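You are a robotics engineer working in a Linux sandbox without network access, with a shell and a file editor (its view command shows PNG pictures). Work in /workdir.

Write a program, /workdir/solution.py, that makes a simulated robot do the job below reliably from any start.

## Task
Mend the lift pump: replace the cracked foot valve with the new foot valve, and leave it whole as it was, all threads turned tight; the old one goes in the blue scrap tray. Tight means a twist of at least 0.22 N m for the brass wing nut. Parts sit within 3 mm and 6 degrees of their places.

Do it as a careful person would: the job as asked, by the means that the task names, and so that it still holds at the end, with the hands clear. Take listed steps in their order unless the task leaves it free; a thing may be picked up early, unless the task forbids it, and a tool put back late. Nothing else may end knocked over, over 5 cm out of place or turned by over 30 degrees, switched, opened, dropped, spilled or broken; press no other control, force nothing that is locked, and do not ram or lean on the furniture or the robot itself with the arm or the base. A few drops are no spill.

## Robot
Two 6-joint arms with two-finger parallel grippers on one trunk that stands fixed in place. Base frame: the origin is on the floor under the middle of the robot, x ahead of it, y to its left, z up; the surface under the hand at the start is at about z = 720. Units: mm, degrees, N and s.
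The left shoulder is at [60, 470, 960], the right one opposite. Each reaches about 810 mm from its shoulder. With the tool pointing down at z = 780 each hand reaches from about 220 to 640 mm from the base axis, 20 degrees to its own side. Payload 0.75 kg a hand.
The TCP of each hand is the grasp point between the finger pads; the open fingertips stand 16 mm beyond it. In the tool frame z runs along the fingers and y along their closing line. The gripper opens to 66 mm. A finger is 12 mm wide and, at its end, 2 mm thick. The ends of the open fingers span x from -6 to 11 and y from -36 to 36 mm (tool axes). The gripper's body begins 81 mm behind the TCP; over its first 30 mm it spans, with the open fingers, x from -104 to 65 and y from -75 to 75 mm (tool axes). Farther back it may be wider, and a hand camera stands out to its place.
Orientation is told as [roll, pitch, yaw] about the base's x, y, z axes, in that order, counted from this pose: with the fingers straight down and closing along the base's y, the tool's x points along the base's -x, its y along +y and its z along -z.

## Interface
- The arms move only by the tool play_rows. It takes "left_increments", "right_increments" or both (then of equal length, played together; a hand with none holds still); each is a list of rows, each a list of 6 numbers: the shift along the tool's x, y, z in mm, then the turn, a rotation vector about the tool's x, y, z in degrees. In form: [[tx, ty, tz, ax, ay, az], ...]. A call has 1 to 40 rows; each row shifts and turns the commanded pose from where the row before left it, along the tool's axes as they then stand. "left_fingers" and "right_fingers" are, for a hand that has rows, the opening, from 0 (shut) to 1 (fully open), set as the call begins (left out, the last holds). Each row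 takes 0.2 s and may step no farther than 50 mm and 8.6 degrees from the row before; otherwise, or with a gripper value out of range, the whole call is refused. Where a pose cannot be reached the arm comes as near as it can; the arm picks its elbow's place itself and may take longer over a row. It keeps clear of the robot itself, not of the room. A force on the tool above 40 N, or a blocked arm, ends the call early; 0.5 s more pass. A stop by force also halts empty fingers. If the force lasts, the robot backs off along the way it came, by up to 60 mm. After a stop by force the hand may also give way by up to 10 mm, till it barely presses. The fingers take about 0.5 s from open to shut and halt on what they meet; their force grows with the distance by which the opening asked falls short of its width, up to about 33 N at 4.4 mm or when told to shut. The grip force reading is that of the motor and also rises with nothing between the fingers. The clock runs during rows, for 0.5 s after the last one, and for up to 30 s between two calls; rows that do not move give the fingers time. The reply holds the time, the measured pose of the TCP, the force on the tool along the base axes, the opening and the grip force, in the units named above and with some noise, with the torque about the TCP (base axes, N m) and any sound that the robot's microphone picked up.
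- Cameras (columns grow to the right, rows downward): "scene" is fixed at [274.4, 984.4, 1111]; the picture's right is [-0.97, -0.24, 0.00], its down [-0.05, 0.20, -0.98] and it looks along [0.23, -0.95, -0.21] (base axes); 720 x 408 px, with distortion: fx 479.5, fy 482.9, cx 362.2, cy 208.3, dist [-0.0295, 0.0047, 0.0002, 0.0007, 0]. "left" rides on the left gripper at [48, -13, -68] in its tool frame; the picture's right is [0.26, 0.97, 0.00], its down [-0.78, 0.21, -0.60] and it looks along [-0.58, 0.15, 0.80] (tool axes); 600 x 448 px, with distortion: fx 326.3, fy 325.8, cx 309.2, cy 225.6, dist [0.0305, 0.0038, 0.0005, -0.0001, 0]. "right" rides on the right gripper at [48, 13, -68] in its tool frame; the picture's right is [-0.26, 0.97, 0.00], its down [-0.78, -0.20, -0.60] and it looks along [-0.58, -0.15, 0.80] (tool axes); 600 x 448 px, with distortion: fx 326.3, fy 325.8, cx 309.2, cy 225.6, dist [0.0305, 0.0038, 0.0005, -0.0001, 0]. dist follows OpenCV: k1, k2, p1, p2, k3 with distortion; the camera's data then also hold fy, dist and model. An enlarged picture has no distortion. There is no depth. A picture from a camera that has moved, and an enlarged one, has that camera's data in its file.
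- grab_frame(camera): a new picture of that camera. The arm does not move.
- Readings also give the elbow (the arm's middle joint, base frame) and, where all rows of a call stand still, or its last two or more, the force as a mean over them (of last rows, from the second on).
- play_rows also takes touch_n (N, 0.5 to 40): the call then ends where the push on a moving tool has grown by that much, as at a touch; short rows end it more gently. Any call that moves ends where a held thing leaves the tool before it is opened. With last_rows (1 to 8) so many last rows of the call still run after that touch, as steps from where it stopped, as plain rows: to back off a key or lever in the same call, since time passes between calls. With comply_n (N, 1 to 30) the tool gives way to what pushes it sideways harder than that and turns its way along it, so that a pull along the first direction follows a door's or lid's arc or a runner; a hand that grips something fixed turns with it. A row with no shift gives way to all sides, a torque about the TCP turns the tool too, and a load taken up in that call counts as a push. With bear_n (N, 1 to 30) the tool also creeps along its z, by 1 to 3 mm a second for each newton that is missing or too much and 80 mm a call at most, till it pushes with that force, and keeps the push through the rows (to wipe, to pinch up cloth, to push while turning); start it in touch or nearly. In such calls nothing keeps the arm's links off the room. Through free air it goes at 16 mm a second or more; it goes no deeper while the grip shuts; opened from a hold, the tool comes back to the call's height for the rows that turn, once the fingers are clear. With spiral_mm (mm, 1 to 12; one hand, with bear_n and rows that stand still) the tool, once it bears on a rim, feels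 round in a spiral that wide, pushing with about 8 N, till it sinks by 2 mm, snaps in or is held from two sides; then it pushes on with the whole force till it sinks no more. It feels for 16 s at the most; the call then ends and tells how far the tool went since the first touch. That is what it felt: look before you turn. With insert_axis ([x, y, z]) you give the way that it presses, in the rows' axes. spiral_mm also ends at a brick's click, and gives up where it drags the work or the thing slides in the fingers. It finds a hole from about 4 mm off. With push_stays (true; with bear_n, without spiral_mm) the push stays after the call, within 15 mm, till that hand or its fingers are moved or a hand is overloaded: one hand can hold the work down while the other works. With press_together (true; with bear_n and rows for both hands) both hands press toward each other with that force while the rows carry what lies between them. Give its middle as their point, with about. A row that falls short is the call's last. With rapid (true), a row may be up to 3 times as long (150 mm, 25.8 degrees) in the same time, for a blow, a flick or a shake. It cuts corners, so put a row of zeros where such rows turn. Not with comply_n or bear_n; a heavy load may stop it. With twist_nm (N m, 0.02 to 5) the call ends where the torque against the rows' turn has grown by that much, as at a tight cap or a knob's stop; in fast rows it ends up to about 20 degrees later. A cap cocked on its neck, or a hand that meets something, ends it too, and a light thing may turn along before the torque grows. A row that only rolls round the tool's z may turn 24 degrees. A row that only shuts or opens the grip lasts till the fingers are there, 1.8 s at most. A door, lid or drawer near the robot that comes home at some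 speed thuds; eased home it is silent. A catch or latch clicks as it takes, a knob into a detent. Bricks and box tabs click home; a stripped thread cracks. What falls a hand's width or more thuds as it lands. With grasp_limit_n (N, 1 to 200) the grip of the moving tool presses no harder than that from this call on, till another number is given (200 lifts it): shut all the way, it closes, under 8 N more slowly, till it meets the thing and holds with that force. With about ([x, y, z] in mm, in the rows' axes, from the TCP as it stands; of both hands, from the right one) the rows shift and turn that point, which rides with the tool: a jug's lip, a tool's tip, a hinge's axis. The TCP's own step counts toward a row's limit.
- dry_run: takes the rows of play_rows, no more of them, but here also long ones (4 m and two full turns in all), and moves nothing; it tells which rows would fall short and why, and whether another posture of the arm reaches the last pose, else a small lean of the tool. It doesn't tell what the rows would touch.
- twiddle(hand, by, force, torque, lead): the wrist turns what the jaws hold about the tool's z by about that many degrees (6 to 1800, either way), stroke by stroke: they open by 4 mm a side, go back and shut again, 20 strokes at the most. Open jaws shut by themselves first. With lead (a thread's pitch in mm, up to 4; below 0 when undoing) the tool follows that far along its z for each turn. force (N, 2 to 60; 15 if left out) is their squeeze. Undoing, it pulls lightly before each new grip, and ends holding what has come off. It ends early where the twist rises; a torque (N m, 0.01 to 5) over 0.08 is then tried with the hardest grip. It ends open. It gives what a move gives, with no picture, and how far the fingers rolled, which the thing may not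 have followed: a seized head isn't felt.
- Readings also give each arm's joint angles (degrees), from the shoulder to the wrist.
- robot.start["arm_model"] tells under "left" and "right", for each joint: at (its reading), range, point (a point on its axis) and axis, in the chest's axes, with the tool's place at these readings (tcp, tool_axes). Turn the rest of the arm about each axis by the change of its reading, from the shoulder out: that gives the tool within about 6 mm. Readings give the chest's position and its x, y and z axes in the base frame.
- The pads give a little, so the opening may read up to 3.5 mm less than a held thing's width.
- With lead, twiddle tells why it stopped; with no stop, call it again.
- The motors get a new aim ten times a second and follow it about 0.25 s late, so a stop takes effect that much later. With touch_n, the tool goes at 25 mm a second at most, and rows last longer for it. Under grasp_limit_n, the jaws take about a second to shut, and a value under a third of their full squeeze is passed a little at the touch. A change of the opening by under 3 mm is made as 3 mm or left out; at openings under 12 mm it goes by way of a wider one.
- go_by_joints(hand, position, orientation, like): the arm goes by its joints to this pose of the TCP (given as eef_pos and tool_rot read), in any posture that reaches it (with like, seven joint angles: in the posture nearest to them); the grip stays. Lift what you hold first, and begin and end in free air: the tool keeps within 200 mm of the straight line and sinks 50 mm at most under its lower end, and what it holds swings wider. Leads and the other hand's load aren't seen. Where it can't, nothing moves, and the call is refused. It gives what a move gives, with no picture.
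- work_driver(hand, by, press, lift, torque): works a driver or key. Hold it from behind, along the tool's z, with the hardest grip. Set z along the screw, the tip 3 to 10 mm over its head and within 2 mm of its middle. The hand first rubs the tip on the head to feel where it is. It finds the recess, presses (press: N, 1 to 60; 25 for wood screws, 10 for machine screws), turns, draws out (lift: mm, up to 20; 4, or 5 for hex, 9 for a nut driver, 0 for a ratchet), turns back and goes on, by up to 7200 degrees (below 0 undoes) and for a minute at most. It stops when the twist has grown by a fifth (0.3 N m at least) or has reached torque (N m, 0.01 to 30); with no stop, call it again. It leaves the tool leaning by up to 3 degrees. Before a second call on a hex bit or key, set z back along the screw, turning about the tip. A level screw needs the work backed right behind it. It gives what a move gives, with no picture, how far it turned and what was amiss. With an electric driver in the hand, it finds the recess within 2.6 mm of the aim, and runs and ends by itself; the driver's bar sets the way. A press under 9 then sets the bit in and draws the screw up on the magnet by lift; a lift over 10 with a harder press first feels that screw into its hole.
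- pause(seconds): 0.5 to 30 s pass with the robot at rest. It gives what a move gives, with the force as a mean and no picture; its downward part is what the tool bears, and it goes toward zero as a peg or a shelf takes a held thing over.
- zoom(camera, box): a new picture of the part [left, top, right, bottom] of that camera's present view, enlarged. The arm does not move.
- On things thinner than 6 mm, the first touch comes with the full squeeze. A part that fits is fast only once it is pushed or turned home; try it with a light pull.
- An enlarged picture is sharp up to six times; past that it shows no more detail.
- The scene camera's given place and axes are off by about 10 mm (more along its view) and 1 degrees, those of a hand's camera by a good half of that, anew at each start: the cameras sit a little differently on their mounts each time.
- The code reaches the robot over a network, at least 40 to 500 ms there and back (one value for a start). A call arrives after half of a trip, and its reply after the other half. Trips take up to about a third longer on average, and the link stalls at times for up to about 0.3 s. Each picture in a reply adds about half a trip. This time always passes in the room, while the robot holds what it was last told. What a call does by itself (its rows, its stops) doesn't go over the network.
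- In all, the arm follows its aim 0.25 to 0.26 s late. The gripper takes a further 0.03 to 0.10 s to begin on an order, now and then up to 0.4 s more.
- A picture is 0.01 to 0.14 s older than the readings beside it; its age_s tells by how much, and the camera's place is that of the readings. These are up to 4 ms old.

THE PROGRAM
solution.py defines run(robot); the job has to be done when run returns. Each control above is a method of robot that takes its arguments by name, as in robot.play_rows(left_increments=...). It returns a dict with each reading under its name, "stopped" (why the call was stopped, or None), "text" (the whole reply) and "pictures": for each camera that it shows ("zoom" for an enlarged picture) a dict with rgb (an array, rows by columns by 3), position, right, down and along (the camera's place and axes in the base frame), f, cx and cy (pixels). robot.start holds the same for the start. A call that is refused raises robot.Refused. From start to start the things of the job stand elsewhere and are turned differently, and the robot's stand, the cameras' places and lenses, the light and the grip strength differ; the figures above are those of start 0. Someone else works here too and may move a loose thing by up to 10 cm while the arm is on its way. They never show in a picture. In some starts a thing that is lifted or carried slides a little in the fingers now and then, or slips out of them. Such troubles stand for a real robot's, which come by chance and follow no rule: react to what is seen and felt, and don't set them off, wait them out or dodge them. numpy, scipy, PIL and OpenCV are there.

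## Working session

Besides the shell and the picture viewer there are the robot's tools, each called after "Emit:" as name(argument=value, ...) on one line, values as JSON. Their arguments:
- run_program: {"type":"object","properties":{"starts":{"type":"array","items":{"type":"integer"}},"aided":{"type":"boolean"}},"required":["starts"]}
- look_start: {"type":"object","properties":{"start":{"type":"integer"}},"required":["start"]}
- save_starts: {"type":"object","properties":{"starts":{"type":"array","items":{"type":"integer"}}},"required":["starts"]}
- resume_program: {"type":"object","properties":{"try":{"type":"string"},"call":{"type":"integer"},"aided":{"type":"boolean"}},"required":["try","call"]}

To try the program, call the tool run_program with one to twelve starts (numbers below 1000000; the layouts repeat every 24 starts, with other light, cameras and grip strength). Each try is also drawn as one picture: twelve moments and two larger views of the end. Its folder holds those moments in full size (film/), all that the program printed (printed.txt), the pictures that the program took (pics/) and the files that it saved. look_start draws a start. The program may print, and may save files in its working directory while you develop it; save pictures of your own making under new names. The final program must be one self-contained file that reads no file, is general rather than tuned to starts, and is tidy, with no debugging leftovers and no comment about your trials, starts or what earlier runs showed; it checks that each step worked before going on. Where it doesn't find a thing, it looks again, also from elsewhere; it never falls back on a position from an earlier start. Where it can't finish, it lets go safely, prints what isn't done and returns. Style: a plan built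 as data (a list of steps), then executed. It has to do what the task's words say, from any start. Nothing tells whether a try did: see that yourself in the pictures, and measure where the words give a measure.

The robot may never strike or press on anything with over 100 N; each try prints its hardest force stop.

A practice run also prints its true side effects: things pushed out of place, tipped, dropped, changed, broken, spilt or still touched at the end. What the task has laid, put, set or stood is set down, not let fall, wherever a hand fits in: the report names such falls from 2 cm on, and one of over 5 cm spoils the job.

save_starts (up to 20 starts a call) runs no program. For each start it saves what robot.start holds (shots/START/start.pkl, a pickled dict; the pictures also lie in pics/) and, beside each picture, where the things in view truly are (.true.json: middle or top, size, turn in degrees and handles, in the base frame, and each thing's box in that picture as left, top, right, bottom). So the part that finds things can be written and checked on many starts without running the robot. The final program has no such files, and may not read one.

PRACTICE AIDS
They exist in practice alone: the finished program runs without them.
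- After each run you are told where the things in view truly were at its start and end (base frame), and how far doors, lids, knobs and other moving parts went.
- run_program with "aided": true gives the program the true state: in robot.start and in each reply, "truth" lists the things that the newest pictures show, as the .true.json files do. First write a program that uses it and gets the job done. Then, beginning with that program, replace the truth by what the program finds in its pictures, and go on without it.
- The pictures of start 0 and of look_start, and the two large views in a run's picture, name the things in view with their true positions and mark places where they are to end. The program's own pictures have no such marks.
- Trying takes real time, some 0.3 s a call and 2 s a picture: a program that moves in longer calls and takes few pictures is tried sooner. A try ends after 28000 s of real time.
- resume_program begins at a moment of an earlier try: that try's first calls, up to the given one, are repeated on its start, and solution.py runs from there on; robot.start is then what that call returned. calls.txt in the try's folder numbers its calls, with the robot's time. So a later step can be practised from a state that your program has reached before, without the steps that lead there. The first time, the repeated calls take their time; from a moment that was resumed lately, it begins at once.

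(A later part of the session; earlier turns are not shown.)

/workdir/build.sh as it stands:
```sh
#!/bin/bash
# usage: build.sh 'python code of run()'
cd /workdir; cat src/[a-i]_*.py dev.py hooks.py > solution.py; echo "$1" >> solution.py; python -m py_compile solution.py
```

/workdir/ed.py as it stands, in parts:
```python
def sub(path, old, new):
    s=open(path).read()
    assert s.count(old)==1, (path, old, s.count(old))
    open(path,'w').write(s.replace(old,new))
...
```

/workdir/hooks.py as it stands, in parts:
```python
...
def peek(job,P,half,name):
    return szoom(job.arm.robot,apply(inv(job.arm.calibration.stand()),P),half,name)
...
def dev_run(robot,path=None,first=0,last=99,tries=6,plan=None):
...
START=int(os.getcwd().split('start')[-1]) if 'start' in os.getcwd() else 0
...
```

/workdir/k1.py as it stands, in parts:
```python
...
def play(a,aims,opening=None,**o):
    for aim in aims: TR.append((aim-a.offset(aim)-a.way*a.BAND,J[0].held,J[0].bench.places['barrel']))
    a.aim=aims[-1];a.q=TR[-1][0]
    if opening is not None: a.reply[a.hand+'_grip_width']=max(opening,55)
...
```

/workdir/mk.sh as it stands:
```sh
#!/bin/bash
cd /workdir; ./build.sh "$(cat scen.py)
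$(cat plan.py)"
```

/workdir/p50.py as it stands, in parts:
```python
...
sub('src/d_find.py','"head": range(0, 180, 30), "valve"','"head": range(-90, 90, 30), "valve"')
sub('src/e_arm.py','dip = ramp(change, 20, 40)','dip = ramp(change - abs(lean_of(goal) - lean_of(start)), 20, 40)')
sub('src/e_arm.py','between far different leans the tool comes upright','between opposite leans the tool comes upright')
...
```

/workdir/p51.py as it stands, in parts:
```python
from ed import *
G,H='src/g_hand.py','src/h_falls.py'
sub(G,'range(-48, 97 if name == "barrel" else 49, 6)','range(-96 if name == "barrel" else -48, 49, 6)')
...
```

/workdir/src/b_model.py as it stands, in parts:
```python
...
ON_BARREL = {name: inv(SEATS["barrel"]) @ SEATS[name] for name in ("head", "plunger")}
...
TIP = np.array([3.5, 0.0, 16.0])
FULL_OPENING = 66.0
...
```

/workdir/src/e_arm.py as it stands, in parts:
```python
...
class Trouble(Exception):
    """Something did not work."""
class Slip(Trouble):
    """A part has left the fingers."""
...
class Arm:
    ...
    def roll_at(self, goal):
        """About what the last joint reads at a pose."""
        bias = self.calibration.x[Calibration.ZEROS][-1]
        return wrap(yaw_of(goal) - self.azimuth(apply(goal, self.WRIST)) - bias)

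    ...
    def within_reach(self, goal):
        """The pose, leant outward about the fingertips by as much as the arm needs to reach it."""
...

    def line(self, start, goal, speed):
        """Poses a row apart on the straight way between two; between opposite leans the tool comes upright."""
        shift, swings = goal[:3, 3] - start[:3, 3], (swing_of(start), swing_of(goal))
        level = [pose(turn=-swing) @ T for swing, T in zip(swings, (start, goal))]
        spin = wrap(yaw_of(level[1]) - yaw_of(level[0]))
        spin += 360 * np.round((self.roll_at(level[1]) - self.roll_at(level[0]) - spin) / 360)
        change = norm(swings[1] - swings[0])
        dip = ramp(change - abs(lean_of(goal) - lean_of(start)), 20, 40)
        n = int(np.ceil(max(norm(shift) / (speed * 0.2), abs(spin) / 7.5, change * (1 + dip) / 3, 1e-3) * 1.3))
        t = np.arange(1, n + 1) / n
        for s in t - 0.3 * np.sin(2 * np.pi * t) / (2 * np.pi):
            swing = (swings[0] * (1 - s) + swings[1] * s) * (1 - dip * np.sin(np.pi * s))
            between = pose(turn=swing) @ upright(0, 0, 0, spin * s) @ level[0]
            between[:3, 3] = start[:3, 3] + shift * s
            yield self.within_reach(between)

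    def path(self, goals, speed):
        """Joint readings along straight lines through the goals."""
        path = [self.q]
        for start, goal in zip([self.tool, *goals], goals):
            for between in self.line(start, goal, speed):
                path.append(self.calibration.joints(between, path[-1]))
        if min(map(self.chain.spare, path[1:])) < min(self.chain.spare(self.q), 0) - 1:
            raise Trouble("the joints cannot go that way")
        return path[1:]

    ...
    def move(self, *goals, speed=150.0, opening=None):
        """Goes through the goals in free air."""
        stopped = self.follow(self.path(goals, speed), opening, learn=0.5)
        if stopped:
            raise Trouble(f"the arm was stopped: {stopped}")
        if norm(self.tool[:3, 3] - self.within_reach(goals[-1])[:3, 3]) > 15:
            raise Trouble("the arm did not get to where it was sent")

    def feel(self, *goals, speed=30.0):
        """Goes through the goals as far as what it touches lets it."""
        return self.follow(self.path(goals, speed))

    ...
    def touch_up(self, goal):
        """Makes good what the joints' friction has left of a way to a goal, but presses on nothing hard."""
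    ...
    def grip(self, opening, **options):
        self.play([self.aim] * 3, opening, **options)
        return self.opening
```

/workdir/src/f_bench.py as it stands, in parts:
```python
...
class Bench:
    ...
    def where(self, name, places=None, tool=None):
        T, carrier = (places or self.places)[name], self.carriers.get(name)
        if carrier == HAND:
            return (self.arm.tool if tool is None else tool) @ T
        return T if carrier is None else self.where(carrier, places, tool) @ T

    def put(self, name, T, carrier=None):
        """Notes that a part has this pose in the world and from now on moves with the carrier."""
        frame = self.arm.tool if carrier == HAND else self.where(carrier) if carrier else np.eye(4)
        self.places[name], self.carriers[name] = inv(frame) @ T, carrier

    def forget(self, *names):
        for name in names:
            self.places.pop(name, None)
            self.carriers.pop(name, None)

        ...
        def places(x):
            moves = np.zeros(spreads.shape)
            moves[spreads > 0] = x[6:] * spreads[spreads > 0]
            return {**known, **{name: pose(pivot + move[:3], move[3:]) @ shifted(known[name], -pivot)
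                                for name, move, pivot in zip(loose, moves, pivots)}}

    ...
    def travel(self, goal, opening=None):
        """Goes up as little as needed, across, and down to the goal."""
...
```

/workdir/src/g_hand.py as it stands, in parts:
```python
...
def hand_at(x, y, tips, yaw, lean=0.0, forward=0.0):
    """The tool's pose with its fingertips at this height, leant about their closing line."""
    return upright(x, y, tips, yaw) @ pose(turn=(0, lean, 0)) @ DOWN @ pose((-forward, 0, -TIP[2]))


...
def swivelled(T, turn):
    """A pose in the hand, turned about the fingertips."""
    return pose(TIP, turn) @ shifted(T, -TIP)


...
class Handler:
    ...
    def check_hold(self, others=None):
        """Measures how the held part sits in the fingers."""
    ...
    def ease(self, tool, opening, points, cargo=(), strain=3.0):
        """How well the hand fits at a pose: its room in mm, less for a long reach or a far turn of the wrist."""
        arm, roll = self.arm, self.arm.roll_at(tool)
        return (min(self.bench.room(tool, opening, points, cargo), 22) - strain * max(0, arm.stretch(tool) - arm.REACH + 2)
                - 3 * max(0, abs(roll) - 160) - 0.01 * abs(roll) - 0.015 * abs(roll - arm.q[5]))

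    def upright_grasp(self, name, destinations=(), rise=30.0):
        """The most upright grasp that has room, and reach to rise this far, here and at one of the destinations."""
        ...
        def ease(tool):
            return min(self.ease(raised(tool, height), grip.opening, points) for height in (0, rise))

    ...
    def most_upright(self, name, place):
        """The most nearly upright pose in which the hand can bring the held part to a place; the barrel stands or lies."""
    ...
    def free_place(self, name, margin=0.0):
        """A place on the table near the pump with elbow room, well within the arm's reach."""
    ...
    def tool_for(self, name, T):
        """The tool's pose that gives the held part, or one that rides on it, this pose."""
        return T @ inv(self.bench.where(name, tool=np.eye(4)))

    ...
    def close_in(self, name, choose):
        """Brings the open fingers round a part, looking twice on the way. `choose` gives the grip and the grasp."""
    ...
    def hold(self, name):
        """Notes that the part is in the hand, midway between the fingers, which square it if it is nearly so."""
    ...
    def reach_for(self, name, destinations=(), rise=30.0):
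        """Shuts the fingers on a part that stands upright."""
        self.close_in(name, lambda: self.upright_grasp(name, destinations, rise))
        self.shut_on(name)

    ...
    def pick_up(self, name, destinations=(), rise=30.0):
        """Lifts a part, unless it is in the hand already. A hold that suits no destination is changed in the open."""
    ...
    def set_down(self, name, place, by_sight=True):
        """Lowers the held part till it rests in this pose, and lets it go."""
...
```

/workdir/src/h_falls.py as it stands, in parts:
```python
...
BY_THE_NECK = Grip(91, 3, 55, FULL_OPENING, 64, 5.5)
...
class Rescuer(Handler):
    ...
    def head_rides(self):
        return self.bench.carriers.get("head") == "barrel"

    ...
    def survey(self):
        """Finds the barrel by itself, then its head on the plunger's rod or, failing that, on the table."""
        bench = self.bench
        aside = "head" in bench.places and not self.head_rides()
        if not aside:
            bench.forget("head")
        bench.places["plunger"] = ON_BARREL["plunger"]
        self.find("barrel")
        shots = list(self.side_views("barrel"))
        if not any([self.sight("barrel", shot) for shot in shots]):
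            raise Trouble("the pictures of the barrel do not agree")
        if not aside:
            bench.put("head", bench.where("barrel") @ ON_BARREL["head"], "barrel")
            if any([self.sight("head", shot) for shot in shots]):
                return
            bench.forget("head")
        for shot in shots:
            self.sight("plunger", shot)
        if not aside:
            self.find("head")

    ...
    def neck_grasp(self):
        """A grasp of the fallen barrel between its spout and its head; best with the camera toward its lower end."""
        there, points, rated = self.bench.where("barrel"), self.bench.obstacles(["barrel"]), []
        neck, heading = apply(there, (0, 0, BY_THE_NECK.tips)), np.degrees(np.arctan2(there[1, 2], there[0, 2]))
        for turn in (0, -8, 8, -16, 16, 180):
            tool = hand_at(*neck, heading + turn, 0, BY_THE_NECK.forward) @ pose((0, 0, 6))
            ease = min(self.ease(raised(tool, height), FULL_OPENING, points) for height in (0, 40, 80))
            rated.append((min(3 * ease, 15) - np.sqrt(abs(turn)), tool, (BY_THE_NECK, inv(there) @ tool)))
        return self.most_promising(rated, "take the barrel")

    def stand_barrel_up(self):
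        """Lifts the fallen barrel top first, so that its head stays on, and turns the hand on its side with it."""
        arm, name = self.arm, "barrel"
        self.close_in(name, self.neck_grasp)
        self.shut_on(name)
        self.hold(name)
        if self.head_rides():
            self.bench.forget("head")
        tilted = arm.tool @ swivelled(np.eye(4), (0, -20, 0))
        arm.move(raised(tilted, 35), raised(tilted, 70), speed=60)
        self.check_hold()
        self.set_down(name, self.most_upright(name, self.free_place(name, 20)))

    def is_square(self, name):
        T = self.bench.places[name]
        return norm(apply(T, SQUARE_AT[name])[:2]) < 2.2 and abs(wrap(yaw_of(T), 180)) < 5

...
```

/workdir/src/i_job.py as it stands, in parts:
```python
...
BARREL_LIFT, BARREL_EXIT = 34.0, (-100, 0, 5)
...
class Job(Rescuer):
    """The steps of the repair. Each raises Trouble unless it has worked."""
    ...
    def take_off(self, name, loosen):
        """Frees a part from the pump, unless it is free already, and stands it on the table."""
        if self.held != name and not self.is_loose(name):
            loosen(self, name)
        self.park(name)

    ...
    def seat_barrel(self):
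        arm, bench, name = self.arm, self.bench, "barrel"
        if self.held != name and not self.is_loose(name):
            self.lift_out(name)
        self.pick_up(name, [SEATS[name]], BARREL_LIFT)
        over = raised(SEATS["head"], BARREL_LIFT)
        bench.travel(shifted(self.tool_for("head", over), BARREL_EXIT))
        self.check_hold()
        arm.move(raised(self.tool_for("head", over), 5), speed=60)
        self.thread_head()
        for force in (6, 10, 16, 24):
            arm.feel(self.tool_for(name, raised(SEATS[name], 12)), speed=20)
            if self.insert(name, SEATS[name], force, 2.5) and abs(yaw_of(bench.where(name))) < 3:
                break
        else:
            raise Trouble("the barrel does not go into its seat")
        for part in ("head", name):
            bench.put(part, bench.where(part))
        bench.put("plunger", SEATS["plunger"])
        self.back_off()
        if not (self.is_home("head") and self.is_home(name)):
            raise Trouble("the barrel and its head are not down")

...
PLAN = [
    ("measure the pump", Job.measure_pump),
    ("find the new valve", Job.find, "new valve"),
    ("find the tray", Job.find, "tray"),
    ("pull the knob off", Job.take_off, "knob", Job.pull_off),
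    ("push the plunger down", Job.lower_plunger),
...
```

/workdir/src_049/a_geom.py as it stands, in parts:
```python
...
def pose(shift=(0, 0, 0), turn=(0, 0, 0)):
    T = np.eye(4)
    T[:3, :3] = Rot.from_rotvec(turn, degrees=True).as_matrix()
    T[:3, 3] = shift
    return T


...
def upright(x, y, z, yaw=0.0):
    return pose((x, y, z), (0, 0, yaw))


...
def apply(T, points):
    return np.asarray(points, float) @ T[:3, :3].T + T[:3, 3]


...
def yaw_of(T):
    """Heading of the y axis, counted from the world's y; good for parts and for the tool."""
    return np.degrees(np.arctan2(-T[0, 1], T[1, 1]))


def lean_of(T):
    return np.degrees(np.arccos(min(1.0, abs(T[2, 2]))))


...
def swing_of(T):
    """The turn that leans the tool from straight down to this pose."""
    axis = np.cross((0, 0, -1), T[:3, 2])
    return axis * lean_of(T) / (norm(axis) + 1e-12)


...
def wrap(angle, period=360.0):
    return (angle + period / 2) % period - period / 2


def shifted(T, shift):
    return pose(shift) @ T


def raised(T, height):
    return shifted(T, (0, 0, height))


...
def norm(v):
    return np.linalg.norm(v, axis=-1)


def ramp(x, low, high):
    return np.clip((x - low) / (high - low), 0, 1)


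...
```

```bash
cd /workdir && cat > p52.py <<'EOF'
from ed import *
E,G,H='src/e_arm.py','src/g_hand.py','src/h_falls.py'
between(E,'    def line(self, start','    def path','''    def line(self, start, goal, speed):
        """Poses a row apart on the straight way between two.

        The lean keeps its way in the room or turns with the hand, whichever changes it less. Between opposite leans
        the tool comes upright.
        """
        shift, swings = goal[:3, 3] - start[:3, 3], (swing_of(start), swing_of(goal))
        level = [pose(turn=-swing) @ T for swing, T in zip(swings, (start, goal))]
        spin = wrap(yaw_of(level[1]) - yaw_of(level[0]))
        spin += 360 * np.round((self.roll_at(level[1]) - self.roll_at(level[0]) - spin) / 360)
        along, change = min(((turn, apply(upright(0, 0, 0, -turn), swings[1]) - swings[0]) for turn in (0, spin)),
                            key=lambda way: norm(way[1]))
        dip = ramp(norm(change) - abs(lean_of(goal) - lean_of(start)), 20, 40)
        n = int(np.ceil(max(norm(shift) / (speed * 0.2), abs(spin) / 7.5, norm(change) * (1 + dip) / 3, 1e-3) * 1.3))
        t = np.arange(1, n + 1) / n
        for s in t - 0.3 * np.sin(2 * np.pi * t) / (2 * np.pi):
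            swing = apply(upright(0, 0, 0, along * s), swings[0] + change * s) * (1 - dip * np.sin(np.pi * s))
            between = pose(turn=swing) @ upright(0, 0, 0, spin * s) @ level[0]
            between[:3, 3] = start[:3, 3] + shift * s
            yield self.within_reach(between)

''')
sub(H,'''        for turn in (0, -8, 8, -16, 16, 180):
            tool = hand_at(*neck, heading + turn, 0, BY_THE_NECK.forward) @ pose((0, 0, 6))
''','''        for turn, lean in ((0, 0), (-8, 0), (8, 0), (-16, 0), (16, 0), (180, 0), (180, 20)):
            tool = self.arm.within_reach(hand_at(*neck, heading + turn, lean, BY_THE_NECK.forward)) @ pose((0, 0, 6))
''')
sub(H,'self.ease(raised(tool, height), FULL_OPENING, points) for height in (0, 40, 80))','self.ease(tool @ pose((0, 0, -back)), FULL_OPENING, points) for back in (0, 40, 80))')
between(H,'        tilted = arm.tool','    def is_square','''        tilt = 20 * bench.places[name][0, 2]
        tilted = arm.tool @ swivelled(np.eye(4), (0, tilt, 0))
        arm.move(raised(tilted, 35), raised(tilted, 70), speed=60)
        self.check_hold()
        place = self.most_upright(name, self.free_place(name, 20))
        over = self.tool_for(name, raised(place, 50))
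        bench.travel(hand_at(*apply(over, TIP), yaw_of(over), tilt, TIP[0]))
        self.set_down(name, place)

''')
sub(H,'''        arm, name = self.arm, "barrel"
''','''        arm, bench, name = self.arm, self.bench, "barrel"
''')
sub(H,'''            self.bench.forget("head")
        tilt''','''            bench.forget("head")
        tilt''')
EOF
python p52.py; ./mk.sh; timeout 500 python k1.py 1 140 | awk '!/\[.tilt[0-9]@[^@]*\] minel/ || /minel -/' | cut -c1-160
```

```text
start271 basex 576 [-137  155] 312 ['the hand has no room to take the barrel <close_in<neck_grasp<most_promising'] minel [] lean [] [] spare [] 0s
start295 basex 436 [-177   50] 205 ['the hand has no room to take the barrel <close_in<neck_grasp<most_promising'] minel [] lean [] [] spare [] 0s
start99/ basex 233 [-184  -17] 186 ['tilt86@[ 24 343]', 'tilt0@[  0 299]'] minel -2 lean 84 [ -40   50   84   63  108 -139] spare 5 1s
start271 basex 500 [-151   33] 342 ['the hand has no room to take the barrel <close_in<neck_grasp<most_promising'] minel [] lean [] [] spare [] 0s
start295 basex 487 [-142   59] 164 ['the hand has no room to take the barrel <close_in<neck_grasp<most_promising'] minel [] lean [] [] spare [] 0s
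start271 basex 576 [-142  124] 350 ['the hand has no room to take the barrel <close_in<neck_grasp<most_promising'] minel [] lean [] [] spare [] 0s
start295 basex 467 [-138   44] 186 ['the hand has no room to take the barrel <close_in<neck_grasp<most_promising'] minel [] lean [] [] spare [] 0s
start271 basex 600 [-157  203] 133 ['a place is out of reach <close_in<neck_grasp<within_reach'] minel [] lean [] [] spare [] 0s
start295 basex 432 [-184   49] 203 ['the hand has no room to take the barrel <close_in<neck_grasp<most_promising'] minel [] lean [] [] spare [] 0s
start99/ basex 254 [-165   33] 156 ['tilt86@[ 24 343]', 'tilt0@[  0 299]'] minel -2 lean 84 [ -40   50   84   63  108 -139] spare 5 1s
start295 basex 474 [-163   43] 144 ['the hand has no room to take the barrel <close_in<neck_grasp<most_promising'] minel [] lean [] [] spare [] 0s
start271 basex 605 [-160  204] 124 ['a place is out of reach <close_in<neck_grasp<within_reach'] minel [] lean [] [] spare [] 0s
start295 basex 471 [-142   50] 179 ['the hand has no room to take the barrel <close_in<neck_grasp<most_promising'] minel [] lean [] [] spare [] 0s
start99/ basex 255 [-166  -14] 150 ['tilt84@[ 46 316]', 'tilt0@[  0 299]'] minel 5 lean 84 [ -41   50   84   63  108 -139] spare 4 1s
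start271 basex 614 [-180  206] 1 ['a place is out of reach <close_in<neck_grasp<within_reach'] minel [] lean [] [] spare [] 0s
start295 basex 436 [-176   40] 188 ['the hand has no room to take the barrel <close_in<neck_grasp<most_promising'] minel [] lean [] [] spare [] 0s
start271 basex 570 [-144  202] 201 ['a place is out of reach <close_in<neck_grasp<within_reach'] minel [] lean [] [] spare [] 0s
start295 basex 427 [-184   43] 201 ['the hand has no room to take the barrel <close_in<neck_grasp<most_promising'] minel [] lean [] [] spare [] 0s
start99/ basex 264 [-152  -17] 174 ['tilt84@[ 38 331]', 'tilt0@[  0 299]'] minel 5 lean 84 [ -41   50   84   63  108 -139] spare 4 1s
start271 basex 517 [-161   63] 106 ['the hand has no room to take the barrel <close_in<neck_grasp<most_promising'] minel [] lean [] [] spare [] 0s
start295 basex 474 [-158   50] 156 ['the hand has no room to take the barrel <close_in<neck_grasp<most_promising'] minel [] lean [] [] spare [] 0s
start99/ basex 259 [-158  -29] 192 ['tilt84@[ 38 331]', 'tilt0@[  0 299]'] minel 5 lean 84 [ -41   50   84   63  108 -139] spare 4 1s
start295 basex 465 [-145   44] 179 ['the hand has no room to take the barrel <close_in<neck_grasp<most_promising'] minel [] lean [] [] spare [] 0s
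start99/ basex 258 [-159   15] 192 ['tilt84@[ 38 331]', 'tilt0@[  0 299]'] minel 5 lean 84 [ -41   50   84   63  108 -139] spare 4 1s
start271 basex 555 [-120   76] 104 ['the hand has no room to take the barrel <close_in<neck_grasp<most_promising'] minel [] lean [] [] spare [] 0s
start295 basex 451 [-180   44] 161 ['the hand has no room to take the barrel <close_in<neck_grasp<most_promising'] minel [] lean [] [] spare [] 0s
start271 basex 623 [-109  139] 18 ['the hand has no room to take the barrel <close_in<neck_grasp<most_promising'] minel [] lean [] [] spare [] 0s
start295 basex 457 [-177   58] 172 ['the hand has no room to take the barrel <close_in<neck_grasp<most_promising'] minel [] lean [] [] spare [] 0s
start94/ basex 461 [ -73 -157] 133 ['tilt84@[-133  296]', 'tilt0@[-180  279]'] minel 6 lean 84 [ -45   41  104   55  106 -150] spare 3 1s
start99/ basex 240 [-180  -16] 154 ['tilt86@[ 24 343]', 'tilt0@[  0 299]'] minel -2 lean 84 [ -40   50   84   63  108 -139] spare 5 1s
start271 basex 527 [-178  177] 202 ['the hand has no room to take the barrel <close_in<neck_grasp<most_promising'] minel [] lean [] [] spare [] 0s
start295 basex 466 [-150   45] 173 ['the hand has no room to take the barrel <close_in<neck_grasp<most_promising'] minel [] lean [] [] spare [] 0s
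start99/ basex 256 [-160  -41] 176 ['tilt84@[ 38 331]', 'tilt0@[  0 299]'] minel 5 lean 84 [ -41   50   84   63  108 -139] spare 4 1s
start271 basex 605 [-132  187] 315 ['the hand has no room to take the barrel <close_in<neck_grasp<most_promising'] minel [] lean [] [] spare [] 0s
start295 basex 457 [-182   58] 165 ['the hand has no room to take the barrel <close_in<neck_grasp<most_promising'] minel [] lean [] [] spare [] 0s
start271 basex 636 [-81 142] 357 ['the hand has no room to take the barrel <close_in<neck_grasp<most_promising'] minel [] lean [] [] spare [] 0s
start295 basex 447 [-172   39] 169 ['the hand has no room to take the barrel <close_in<neck_grasp<most_promising'] minel [] lean [] [] spare [] 0s
start99/ basex 234 [-182   24] 175 ['tilt86@[ 24 343]', 'tilt0@[  0 299]'] minel -2 lean 84 [ -40   50   84   63  108 -139] spare 5 1s
start271 basex 655 [-86 155] 41 ['a place is out of reach <close_in<neck_grasp<within_reach'] minel [] lean [] [] spare [] 0s
start295 basex 460 [-151   34] 167 ['the hand has no room to take the barrel <close_in<neck_grasp<most_promising'] minel [] lean [] [] spare [] 0s
start99/ basex 231 [-186  -11] 170 ['tilt86@[ 24 343]', 'tilt0@[  0 299]'] minel -2 lean 84 [ -40   50   84   63  108 -139] spare 5 1s
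start271 basex 606 [-141  211] 148 ['a place is out of reach <close_in<neck_grasp<within_reach'] minel [] lean [] [] spare [] 0s
start295 basex 469 [-138   59] 210 ['the hand has no room to take the barrel <close_in<neck_grasp<most_promising'] minel [] lean [] [] spare [] 0s
```

```bash
cd /workdir && cat >> scen.py <<'EOF'
def staged(words,stage,*a):
    done=[]
    def step(job):
        if not done:
            done.append(1);e=stage(job,*a);raise e
        job.take_off('barrel',Job.lift_out);peek(job,job.bench.where('barrel')[:3,3]+[0,0,80],170,'after')
    return (f'{words} {a}',step)
def let_slip(job):
    arm=job.arm;arm.play([arm.aim]*2,66);arm.play([arm.aim]*3,0);return Slip('staged')
def s_exit(job,x,h=34):
    arm,bench=job.arm,job.bench;barrel='barrel'
    for name in ("head", "plunger"): bench.put(name, bench.where(barrel) @ ON_BARREL[name], barrel)
    job.reach_for(barrel, rise=BARREL_LIFT);job.hold(barrel);goal=raised(arm.tool,h)
    arm.feel(goal);arm.touch_up(goal);job.check_hold()
    if x: arm.move(shifted(arm.tool,(x,0,-x/20)),speed=80)
    return let_slip(job)
def s_table(job,x,y,h,tilt=0,heading=0):
    arm,bench=job.arm,job.bench;job.pick_up('barrel');T=bench.where('barrel')
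    if x is None: x,y=T[:2,3]
    bench.travel(job.tool_for('barrel',upright(x,y,h,heading)@pose(turn=(0,tilt,0))@upright(0,0,0,yaw_of(T)-heading)))
    return let_slip(job)
def s_head(job,up,dx=0,then=0):
    arm,bench=job.arm,job.bench;barrel='barrel'
    if not job.head_rides():
        for name in ("head", "plunger"): bench.put(name, bench.where(barrel) @ ON_BARREL[name], barrel)
    job.close_in(barrel,lambda:job.upright_grasp(barrel,rise=BARREL_LIFT));job.hold(barrel);arm.load=0
    g=raised(arm.tool,25);arm.move(g,speed=40);arm.touch_up(g);arm.grip(0);arm.load=1.5;arm.feel(raised(g,up))
    if dx: arm.feel(shifted(g,(dx,0,up)))
    if then: arm.feel(shifted(g,(dx,0,up+25)));arm.move(shifted(g,(-then,0,up+25)))
    return Trouble('staged')
EOF
cat > plan.py <<'EOF'
def run(robot):
    E,T,Hd=(lambda *a:staged('exit',s_exit,*a)),(lambda *a:staged('table',s_table,*a)),(lambda *a:staged('head',s_head,*a))
    S={101:[E(-62),T(None,0,28)],102:[E(-88),Hd(8)],104:[E(-50),Hd(40,-20,100)],105:[E(-12),T(None,0,50,25,180)],
       106:[E(-25),T(-150,0,79)],107:[Hd(9),T(-150,0,60,20,90)],108:[Hd(40,0,130),T(None,0,40,8,0)],109:[E(-100),T(None,0,36)],
       110:[E(-38),T(None,0,79)],111:[E(0),T(-150,0,50,25,270)]}
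    dev_run(robot,plan=PLAN[:7]+S[START],tries=4)
EOF
./mk.sh
```

```text
(no output)
```

Emit:
run_program(starts=[101,102,104,105,106,107,108,109,110,111], aided=true)

```text
start 101: the program ran to its end; ended at 929 s after 498 calls; force stops 0; side effects: lift barrel is still touched; picture: runs/051_start101/film.png
truly, at the start (base frame, mm): new foot valve middle [348.0, 363.0, 732.0], turned -8.0 degrees; pump barrel middle [482.0, 330.0, 810.0], turned -90.0 degrees; pump plunger middle [505.0, 330.0, 844.0], turned -90.0 degrees; pump head middle [505.0, 330.0, 872.0], turned -90.0 degrees; brass wing nut middle [505.0, 382.0, 884.0], turned -90.0 degrees; brass wing nut middle [505.0, 278.0, 884.0], turned -90.0 degrees; red pump knob middle [505.0, 330.0, 913.0], turned -90.0 degrees; blue scrap tray top [430.0, 10.0, 724.0], turned -90.0 degrees; blue scrap tray middle [430.0, 10.0, 734.0], turned -90.0 degrees
truly, at the end (base frame, mm): pump barrel middle [331.0, 608.0, 809.0], turned -44.0 degrees; pump plunger middle [355.0, 613.0, 843.0], turned -42.0 degrees; pump head middle [358.0, 607.0, 872.0], turned 14.0 degrees; brass wing nut middle [471.0, 502.0, 729.0], turned -31.0 degrees; cracked foot valve middle [505.0, 330.0, 768.0], turned -90.0 degrees; pale roller middle [520.0, -497.0, 793.0], turned -90.0 degrees; brass bush middle [395.0, -490.0, 731.0], turned -90.0 degrees; brass bush middle [325.0, -496.0, 731.0], turned -90.0 degrees; pale roller middle [520.0, -575.0, 793.0], turned -90.0 degrees; brass bush middle [395.0, -558.0, 731.0], turned -90.0 degrees; brass bush middle [325.0, -564.0, 731.0], turned -90.0 degrees; brass bush middle [395.0, -626.0, 731.0], turned -90.0 degrees; dark king roller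 middle [520.0, -653.0, 805.0], turned -90.0 degrees; brass bush middle [325.0, -632.0, 731.0], turned -90.0 degrees; roller holder middle [520.0, -575.0, 734.0], turned -90.0 degrees; wing nut middle [350.0, -715.0, 733.0], turned -20.0 degrees
trouble 7 staged
trouble 7 the barrel is not in the fingers as it should be
trouble 7 the barrel is nowhere to be seen
trouble 7 the barrel is not in the fingers as it should be
failed 7 exit (-62,)

start 102: the program ran to its end; ended at 918 s after 390 calls; force stops 0; side effects: none; picture: runs/051_start102/film.png
truly, at the start (base frame, mm): new foot valve middle [339.0, 378.0, 732.0], turned 66.0 degrees; pump barrel middle [482.0, 330.0, 810.0], turned -90.0 degrees; pump head middle [505.0, 330.0, 872.0], turned -90.0 degrees; brass wing nut middle [505.0, 382.0, 884.0], turned -90.0 degrees; brass wing nut middle [505.0, 278.0, 884.0], turned -90.0 degrees; red pump knob middle [505.0, 330.0, 913.0], turned -90.0 degrees; blue scrap tray top [430.0, 10.0, 724.0], turned -90.0 degrees; pale roller middle [520.0, -497.0, 793.0], turned -90.0 degrees; brass bush middle [395.0, -490.0, 731.0], turned -90.0 degrees; pale roller middle [520.0, -575.0, 793.0], turned -90.0 degrees; brass bush middle [325.0, -496.0, 731.0], turned -90.0 degrees; brass bush middle [395.0, -558.0, 731.0], turned -90.0 degrees; brass bush middle [325.0, -564.0, 731.0], turned -90.0 degrees; dark king roller middle [520.0, -653.0, 805.0], turned -90.0 degrees; brass bush middle [395.0, -626.0, 731.0], turned -90.0 degrees; roller holder middle [520.0, -575.0, 734.0], turned -90.0 degrees
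truly, at the end (base frame, mm): new foot valve middle [342.0, 447.0, 732.0], turned 82.0 degrees; pump barrel middle [383.0, 642.0, 770.0], turned 89.0 degrees; pump plunger middle [360.0, 641.0, 800.0], turned 90.0 degrees; pump head middle [360.0, 640.0, 832.0], turned 88.0 degrees; brass wing nut middle [464.0, 507.0, 733.0], turned -15.0 degrees; brass wing nut middle [470.0, 152.0, 733.0], turned -60.0 degrees; red pump knob middle [369.0, 215.0, 738.0], turned -110.0 degrees; cracked foot valve middle [505.0, 330.0, 767.0], turned -90.0 degrees; blue scrap tray top [430.0, 10.0, 724.0], turned -90.0 degrees; pale roller middle [520.0, -497.0, 793.0], turned -90.0 degrees; brass bush middle [395.0, -490.0, 731.0], turned -90.0 degrees; pale roller middle [520.0, -575.0, 793.0], turned -90.0 degrees; brass bush middle [325.0, -496.0, 731.0], turned -90.0 degrees; brass bush middle [395.0, -558.0, 731.0], turned -90.0 degrees; brass bush middle [325.0, -564.0, 731.0], turned -90.0 degrees; dark king roller middle [520.0, -653.0, 805.0], turned -90.0 degrees
trouble 7 staged
trouble 7 the barrel is not in the fingers as it should be
trouble 7 the barrel is nowhere to be seen
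trouble 7 the pictures of the barrel do not agree
failed 7 exit (-88,)

start 104: the program ran to its end; ended at 846 s after 417 calls; force stops 0; side effects: none; picture: runs/051_start104/film.png
truly, at the start (base frame, mm): new foot valve middle [297.0, 396.0, 732.0], turned -133.0 degrees; pump barrel middle [532.0, 280.0, 810.0], turned -90.0 degrees; pump plunger middle [555.0, 280.0, 844.0], turned -90.0 degrees; pump head middle [555.0, 280.0, 872.0], turned -90.0 degrees; brass wing nut middle [555.0, 332.0, 884.0], turned -90.0 degrees; brass wing nut middle [555.0, 228.0, 884.0], turned -90.0 degrees; red pump knob middle [555.0, 280.0, 913.0], turned -90.0 degrees; blue scrap tray top [480.0, -40.0, 724.0], turned -90.0 degrees; brass bush middle [375.0, -546.0, 731.0], turned -90.0 degrees; brass bush middle [445.0, -540.0, 731.0], turned -90.0 degrees; pale roller middle [570.0, -547.0, 793.0], turned -90.0 degrees; brass bush middle [375.0, -614.0, 731.0], turned -90.0 degrees; brass bush middle [445.0, -608.0, 731.0], turned -90.0 degrees; pale roller middle [570.0, -625.0, 793.0], turned -90.0 degrees; brass bush middle [445.0, -676.0, 731.0], turned -90.0 degrees; brass bush middle [375.0, -682.0, 731.0], turned -90.0 degrees
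truly, at the end (base frame, mm): new foot valve middle [297.0, 396.0, 732.0], turned -133.0 degrees; pump barrel middle [430.0, 257.0, 741.0], turned -99.0 degrees; pump plunger middle [395.0, 254.0, 747.0], turned -114.0 degrees; pump head middle [346.0, 275.0, 748.0], turned -109.0 degrees; brass wing nut middle [519.0, 460.0, 733.0], turned -20.0 degrees; brass wing nut middle [424.0, 162.0, 733.0], turned -60.0 degrees; red pump knob middle [424.0, 397.0, 738.0], turned -92.0 degrees; cracked foot valve middle [555.0, 280.0, 768.0], turned -90.0 degrees; blue scrap tray top [480.0, -40.0, 724.0], turned -90.0 degrees; brass bush middle [375.0, -546.0, 731.0], turned -90.0 degrees; brass bush middle [445.0, -540.0, 731.0], turned -90.0 degrees; pale roller middle [570.0, -547.0, 793.0], turned -90.0 degrees; leaflet middle [778.0, 407.0, 853.0], turned -87.0 degrees; brass bush middle [375.0, -614.0, 731.0], turned -90.0 degrees; brass bush middle [445.0, -608.0, 731.0], turned -90.0 degrees; pale roller middle [570.0, -625.0, 793.0], turned -90.0 degrees
trouble 7 staged
trouble 7 the head is nowhere to be seen
trouble 7 the head is nowhere to be seen
trouble 7 the head is nowhere to be seen
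failed 7 exit (-50,)

start 105: the program ran to its end; ended at 660 s after 289 calls; force stops 0; side effects: none; picture: runs/051_start105/film.png
truly, at the start (base frame, mm): new foot valve middle [301.0, 359.0, 732.0], turned -111.0 degrees; pump barrel middle [432.0, 330.0, 810.0], turned -90.0 degrees; pump head middle [455.0, 330.0, 872.0], turned -90.0 degrees; brass wing nut middle [455.0, 382.0, 884.0], turned -90.0 degrees; brass wing nut middle [455.0, 278.0, 884.0], turned -90.0 degrees; red pump knob middle [455.0, 330.0, 913.0], turned -90.0 degrees; blue scrap tray top [380.0, 10.0, 724.0], turned -90.0 degrees; pale roller middle [470.0, -497.0, 793.0], turned -90.0 degrees; pale roller middle [470.0, -575.0, 793.0], turned -90.0 degrees; brass bush middle [345.0, -490.0, 731.0], turned -90.0 degrees; brass bush middle [345.0, -558.0, 731.0], turned -90.0 degrees; dark king roller middle [470.0, -653.0, 805.0], turned -90.0 degrees; brass bush middle [275.0, -496.0, 731.0], turned -90.0 degrees; roller holder middle [470.0, -575.0, 734.0], turned -90.0 degrees; brass bush middle [275.0, -564.0, 731.0], turned -90.0 degrees; brass bush middle [345.0, -626.0, 731.0], turned -90.0 degrees
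truly, at the end (base frame, mm): new foot valve middle [301.0, 359.0, 732.0], turned -111.0 degrees; pump barrel middle [432.0, 330.0, 810.0], turned -90.0 degrees; pump plunger middle [456.0, 330.0, 844.0], turned -90.0 degrees; pump head middle [456.0, 330.0, 872.0], turned -90.0 degrees; brass wing nut middle [455.0, 278.0, 884.0], turned -90.0 degrees; red pump knob middle [392.0, 505.0, 738.0], turned -59.0 degrees; blue scrap tray top [380.0, 10.0, 724.0], turned -90.0 degrees; pale roller middle [470.0, -497.0, 793.0], turned -90.0 degrees; leaflet middle [645.0, 438.0, 853.0], turned -87.0 degrees; pale roller middle [470.0, -575.0, 793.0], turned -90.0 degrees; brass bush middle [345.0, -490.0, 731.0], turned -90.0 degrees; brass bush middle [345.0, -558.0, 731.0], turned -90.0 degrees; dark king roller middle [470.0, -653.0, 805.0], turned -90.0 degrees; brass bush middle [275.0, -496.0, 731.0], turned -90.0 degrees; roller holder middle [470.0, -575.0, 734.0], turned -90.0 degrees; brass bush middle [275.0, -564.0, 731.0], turned -90.0 degrees
trouble 5 a part slipped out of the fingers
trouble 5 the left nut is nowhere to be seen
trouble 5 the left nut is nowhere to be seen
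trouble 5 the left nut is nowhere to be seen
failed 5 unscrew the left wing nut

start 106: the program ran to its end; ended at 1245 s after 552 calls; force stops 0; side effects: none; picture: runs/051_start106/film.png
truly, at the start (base frame, mm): new foot valve middle [262.0, 393.0, 732.0], turned 23.0 degrees; pump barrel middle [482.0, 330.0, 810.0], turned -90.0 degrees; pump plunger middle [505.0, 330.0, 844.0], turned -90.0 degrees; pump head middle [505.0, 330.0, 872.0], turned -90.0 degrees; brass wing nut middle [505.0, 382.0, 884.0], turned -90.0 degrees; brass wing nut middle [505.0, 278.0, 884.0], turned -90.0 degrees; red pump knob middle [505.0, 330.0, 913.0], turned -90.0 degrees; blue scrap tray top [430.0, 10.0, 724.0], turned -90.0 degrees; pale roller middle [520.0, -497.0, 793.0], turned -90.0 degrees; brass bush middle [395.0, -490.0, 731.0], turned -90.0 degrees; pale roller middle [520.0, -575.0, 793.0], turned -90.0 degrees; brass bush middle [325.0, -496.0, 731.0], turned -90.0 degrees; brass bush middle [395.0, -558.0, 731.0], turned -90.0 degrees; brass bush middle [325.0, -564.0, 731.0], turned -90.0 degrees; dark king roller middle [520.0, -653.0, 805.0], turned -90.0 degrees; brass bush middle [395.0, -626.0, 731.0], turned -90.0 degrees
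truly, at the end (base frame, mm): new foot valve middle [262.0, 393.0, 732.0], turned 23.0 degrees; pump barrel middle [345.0, 326.0, 770.0], turned -38.0 degrees; pump plunger middle [361.0, 345.0, 802.0], turned -38.0 degrees; pump head middle [362.0, 345.0, 832.0], turned -40.0 degrees; brass wing nut middle [471.0, 507.0, 733.0], turned -19.0 degrees; brass wing nut middle [471.0, 156.0, 733.0], turned -63.0 degrees; red pump knob middle [365.0, 447.0, 738.0], turned -26.0 degrees; cracked foot valve middle [505.0, 330.0, 768.0], turned -90.0 degrees; blue scrap tray top [430.0, 10.0, 724.0], turned -90.0 degrees; pale roller middle [520.0, -497.0, 793.0], turned -90.0 degrees; brass bush middle [395.0, -490.0, 731.0], turned -90.0 degrees; pale roller middle [520.0, -575.0, 793.0], turned -90.0 degrees; brass bush middle [395.0, -558.0, 731.0], turned -90.0 degrees; brass bush middle [325.0, -564.0, 731.0], turned -90.0 degrees; dark king roller middle [520.0, -653.0, 805.0], turned -90.0 degrees; brass bush middle [395.0, -626.0, 731.0], turned -90.0 degrees
trouble 7 staged
trouble 7 the hand could not be lined up with the barrel
trouble 7 the barrel is not in the fingers as it should be
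trouble 8 staged
trouble 8 the pictures of the barrel do not agree
trouble 8 the pictures of the barrel do not agree
trouble 8 the pictures of the barrel do not agree
failed 8 table (-150, 0, 79)

start 107: the program ran to its end; ended at 740 s after 369 calls; force stops 0; side effects: none; picture: runs/051_start107/film.png
truly, at the start (base frame, mm): new foot valve middle [363.0, 324.0, 732.0], turned 148.0 degrees; pump barrel middle [482.0, 330.0, 810.0], turned -90.0 degrees; pump head middle [505.0, 330.0, 872.0], turned -90.0 degrees; brass wing nut middle [505.0, 382.0, 884.0], turned -90.0 degrees; brass wing nut middle [505.0, 278.0, 884.0], turned -90.0 degrees; red pump knob middle [505.0, 330.0, 913.0], turned -90.0 degrees; blue scrap tray top [430.0, 10.0, 724.0], turned -90.0 degrees; pale roller middle [520.0, -497.0, 793.0], turned -90.0 degrees; brass bush middle [395.0, -490.0, 731.0], turned -90.0 degrees; pale roller middle [520.0, -575.0, 793.0], turned -90.0 degrees; brass bush middle [325.0, -496.0, 731.0], turned -90.0 degrees; brass bush middle [395.0, -558.0, 731.0], turned -90.0 degrees; brass bush middle [325.0, -564.0, 731.0], turned -90.0 degrees; dark king roller middle [520.0, -653.0, 805.0], turned -90.0 degrees; brass bush middle [395.0, -626.0, 731.0], turned -90.0 degrees; roller holder middle [520.0, -575.0, 734.0], turned -90.0 degrees
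truly, at the end (base frame, mm): new foot valve middle [363.0, 324.0, 732.0], turned 148.0 degrees; pump barrel middle [482.0, 330.0, 810.0], turned -90.0 degrees; pump plunger middle [505.0, 330.0, 845.0], turned -89.0 degrees; pump head middle [505.0, 330.0, 872.0], turned -91.0 degrees; brass wing nut middle [470.0, 500.0, 733.0], turned -21.0 degrees; brass wing nut middle [472.0, 153.0, 733.0], turned -69.0 degrees; red pump knob middle [365.0, 446.0, 738.0], turned -90.0 degrees; blue scrap tray top [430.0, 10.0, 724.0], turned -90.0 degrees; pale roller middle [520.0, -497.0, 793.0], turned -90.0 degrees; brass bush middle [395.0, -490.0, 731.0], turned -90.0 degrees; pale roller middle [520.0, -575.0, 793.0], turned -90.0 degrees; brass bush middle [395.0, -558.0, 731.0], turned -90.0 degrees; brass bush middle [325.0, -564.0, 731.0], turned -90.0 degrees; dark king roller middle [520.0, -653.0, 805.0], turned -90.0 degrees; brass bush middle [395.0, -626.0, 731.0], turned -90.0 degrees; roller holder middle [520.0, -575.0, 734.0], turned -90.0 degrees
trouble 7 staged
trouble 7 the pictures of the barrel do not agree
trouble 7 the pictures of the barrel do not agree
trouble 7 the pictures of the barrel do not agree
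failed 7 head (9,)

start 108: the program ran to its end; ended at 833 s after 470 calls; force stops 0; side effects: none; picture: runs/051_start108/film.png
truly, at the start (base frame, mm): new foot valve middle [426.0, 270.0, 732.0], turned -95.0 degrees; pump barrel middle [532.0, 280.0, 810.0], turned -90.0 degrees; pump head middle [555.0, 280.0, 872.0], turned -90.0 degrees; brass wing nut middle [555.0, 332.0, 884.0], turned -90.0 degrees; brass wing nut middle [555.0, 228.0, 884.0], turned -90.0 degrees; red pump knob middle [555.0, 280.0, 913.0], turned -90.0 degrees; blue scrap tray top [480.0, -40.0, 724.0], turned -90.0 degrees; brass bush middle [375.0, -546.0, 731.0], turned -90.0 degrees; brass bush middle [445.0, -540.0, 731.0], turned -90.0 degrees; pale roller middle [570.0, -547.0, 793.0], turned -90.0 degrees; brass bush middle [375.0, -614.0, 731.0], turned -90.0 degrees; brass bush middle [445.0, -608.0, 731.0], turned -90.0 degrees; pale roller middle [570.0, -625.0, 793.0], turned -90.0 degrees; brass bush middle [445.0, -676.0, 731.0], turned -90.0 degrees; brass bush middle [375.0, -682.0, 731.0], turned -90.0 degrees; roller holder middle [570.0, -625.0, 734.0], turned -90.0 degrees
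truly, at the end (base frame, mm): new foot valve middle [426.0, 270.0, 732.0], turned -95.0 degrees; pump barrel middle [532.0, 281.0, 810.0], turned -90.0 degrees; pump plunger middle [555.0, 280.0, 845.0], turned -91.0 degrees; pump head middle [555.0, 280.0, 872.0], turned -90.0 degrees; brass wing nut middle [519.0, 458.0, 733.0], turned 160.0 degrees; brass wing nut middle [424.0, 167.0, 733.0], turned -63.0 degrees; red pump knob middle [418.0, 397.0, 738.0], turned -85.0 degrees; blue scrap tray top [480.0, -40.0, 724.0], turned -90.0 degrees; brass bush middle [375.0, -546.0, 731.0], turned -90.0 degrees; brass bush middle [445.0, -540.0, 731.0], turned -90.0 degrees; pale roller middle [570.0, -547.0, 793.0], turned -90.0 degrees; brass bush middle [375.0, -614.0, 731.0], turned -90.0 degrees; brass bush middle [445.0, -608.0, 731.0], turned -90.0 degrees; leaflet middle [742.0, 141.0, 853.0], turned -96.0 degrees; pale roller middle [570.0, -625.0, 793.0], turned -90.0 degrees; brass bush middle [445.0, -676.0, 731.0], turned -90.0 degrees
trouble 5 a part slipped out of the fingers
trouble 7 staged
trouble 7 the pictures of the barrel do not agree
trouble 7 the pictures of the barrel do not agree
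trouble 7 the pictures of the barrel do not agree
failed 7 head (40, 0, 130)

start 109: the program ran to its end; ended at 758 s after 386 calls; force stops 0; side effects: none; picture: runs/051_start109/film.png
truly, at the start (base frame, mm): new foot valve middle [328.0, 413.0, 732.0], turned 40.0 degrees; pump barrel middle [432.0, 330.0, 810.0], turned -90.0 degrees; pump head middle [455.0, 330.0, 872.0], turned -90.0 degrees; brass wing nut middle [455.0, 382.0, 884.0], turned -90.0 degrees; brass wing nut middle [455.0, 278.0, 884.0], turned -90.0 degrees; red pump knob middle [455.0, 330.0, 913.0], turned -90.0 degrees; blue scrap tray top [380.0, 10.0, 724.0], turned -90.0 degrees; pale roller middle [470.0, -497.0, 793.0], turned -90.0 degrees; pale roller middle [470.0, -575.0, 793.0], turned -90.0 degrees; brass bush middle [345.0, -490.0, 731.0], turned -90.0 degrees; brass bush middle [345.0, -558.0, 731.0], turned -90.0 degrees; dark king roller middle [470.0, -653.0, 805.0], turned -90.0 degrees; roller holder middle [470.0, -575.0, 734.0], turned -90.0 degrees; brass bush middle [345.0, -626.0, 731.0], turned -90.0 degrees; wing nut middle [300.0, -715.0, 733.0], turned -20.0 degrees
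truly, at the end (base frame, mm): new foot valve middle [328.0, 413.0, 732.0], turned 40.0 degrees; pump barrel middle [432.0, 329.0, 810.0], turned -89.0 degrees; pump plunger middle [455.0, 329.0, 845.0], turned -89.0 degrees; pump head middle [455.0, 330.0, 872.0], turned -90.0 degrees; brass wing nut middle [400.0, 156.0, 733.0], turned -69.0 degrees; brass wing nut middle [321.0, 234.0, 733.0], turned -64.0 degrees; red pump knob middle [397.0, 506.0, 738.0], turned -59.0 degrees; blue scrap tray top [380.0, 10.0, 724.0], turned -90.0 degrees; pale roller middle [470.0, -497.0, 793.0], turned -90.0 degrees; leaflet middle [681.0, 451.0, 853.0], turned -92.0 degrees; pale roller middle [470.0, -575.0, 793.0], turned -90.0 degrees; brass bush middle [345.0, -490.0, 731.0], turned -90.0 degrees; brass bush middle [345.0, -558.0, 731.0], turned -90.0 degrees; dark king roller middle [470.0, -653.0, 805.0], turned -90.0 degrees; roller holder middle [470.0, -575.0, 734.0], turned -90.0 degrees; brass bush middle [345.0, -626.0, 731.0], turned -90.0 degrees
trouble 7 the barrel is not in the fingers as it should be
trouble 7 the pictures of the barrel do not agree
trouble 7 the pictures of the barrel do not agree
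trouble 7 the pictures of the barrel do not agree
failed 7 exit (-100,)

start 110: the program ran to its end; ended at 1055 s after 494 calls; force stops 0; side effects: none; picture: runs/051_start110/film.png
truly, at the start (base frame, mm): new foot valve middle [335.0, 260.0, 732.0], turned 5.0 degrees; pump barrel middle [432.0, 280.0, 810.0], turned -90.0 degrees; pump head middle [455.0, 280.0, 872.0], turned -90.0 degrees; brass wing nut middle [455.0, 332.0, 884.0], turned -90.0 degrees; brass wing nut middle [455.0, 228.0, 884.0], turned -90.0 degrees; red pump knob middle [455.0, 280.0, 913.0], turned -90.0 degrees; pale roller middle [470.0, -547.0, 793.0], turned -90.0 degrees; pale roller middle [470.0, -625.0, 793.0], turned -90.0 degrees; brass bush middle [345.0, -540.0, 731.0], turned -90.0 degrees; brass bush middle [345.0, -608.0, 731.0], turned -90.0 degrees; roller holder middle [470.0, -625.0, 734.0], turned -90.0 degrees; dark king roller middle [470.0, -703.0, 805.0], turned -90.0 degrees; brass bush middle [345.0, -676.0, 731.0], turned -90.0 degrees
truly, at the end (base frame, mm): new foot valve middle [337.0, 267.0, 732.0], turned 5.0 degrees; pump barrel middle [354.0, 596.0, 770.0], turned 153.0 degrees; pump plunger middle [342.0, 577.0, 805.0], turned 151.0 degrees; pump head middle [342.0, 578.0, 832.0], turned -154.0 degrees; brass wing nut middle [418.0, 461.0, 733.0], turned -41.0 degrees; brass wing nut middle [421.0, 102.0, 733.0], turned -69.0 degrees; red pump knob middle [323.0, 160.0, 738.0], turned -114.0 degrees; cracked foot valve middle [457.0, 280.0, 768.0], turned -90.0 degrees; pale roller middle [470.0, -547.0, 793.0], turned -90.0 degrees; pale roller middle [470.0, -625.0, 793.0], turned -90.0 degrees; brass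 bush middle [345.0, -540.0, 731.0], turned -90.0 degrees; brass bush middle [345.0, -608.0, 731.0], turned -90.0 degrees; roller holder middle [470.0, -625.0, 734.0], turned -90.0 degrees; dark king roller middle [470.0, -703.0, 805.0], turned -90.0 degrees; brass bush middle [345.0, -676.0, 731.0], turned -90.0 degrees
trouble 7 staged
trouble 7 the hand could not be lined up with the barrel
trouble 7 the barrel is nowhere to be seen
trouble 7 the pictures of the barrel do not agree
failed 7 exit (-38,)

start 111: the program ran to its end; ended at 1153 s after 604 calls; force stops 0; side effects: none; picture: runs/051_start111/film.png
truly, at the start (base frame, mm): new foot valve middle [353.0, 268.0, 732.0], turned 154.0 degrees; pump barrel middle [532.0, 280.0, 810.0], turned -90.0 degrees; pump head middle [555.0, 280.0, 872.0], turned -90.0 degrees; brass wing nut middle [555.0, 332.0, 884.0], turned -90.0 degrees; brass wing nut middle [555.0, 228.0, 884.0], turned -90.0 degrees; red pump knob middle [555.0, 280.0, 913.0], turned -90.0 degrees; blue scrap tray top [480.0, -40.0, 724.0], turned -90.0 degrees; blue scrap tray middle [480.0, -40.0, 734.0], turned -90.0 degrees
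truly, at the end (base frame, mm): new foot valve middle [353.0, 268.0, 732.0], turned 154.0 degrees; pump barrel middle [397.0, 265.0, 770.0], turned -53.0 degrees; pump plunger middle [413.0, 271.0, 800.0], turned -54.0 degrees; pump head middle [411.0, 267.0, 833.0], turned -41.0 degrees; brass wing nut middle [516.0, 456.0, 733.0], turned -25.0 degrees; brass wing nut middle [420.0, 163.0, 733.0], turned -90.0 degrees; red pump knob middle [416.0, 398.0, 738.0], turned -89.0 degrees; cracked foot valve middle [555.0, 280.0, 768.0], turned -89.0 degrees; brass bush middle [375.0, -546.0, 731.0], turned -90.0 degrees; brass bush middle [445.0, -540.0, 731.0], turned -90.0 degrees; pale roller middle [570.0, -547.0, 793.0], turned -90.0 degrees; brass bush middle [375.0, -614.0, 731.0], turned -90.0 degrees; brass bush middle [445.0, -608.0, 731.0], turned -90.0 degrees; pale roller middle [570.0, -625.0, 793.0], turned -90.0 degrees; brass bush middle [375.0, -682.0, 731.0], turned -90.0 degrees; brass bush middle [445.0, -676.0, 731.0], turned -90.0 degrees
trouble 7 staged
trouble 7 the pictures of the barrel do not agree
trouble 7 the hand has no room to take the barrel
trouble 8 staged
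trouble 8 the pictures of the barrel do not agree
trouble 8 the pictures of the barrel do not agree
trouble 8 the pictures of the barrel do not agree
failed 8 table (-150, 0, 50, 25, 270)
```

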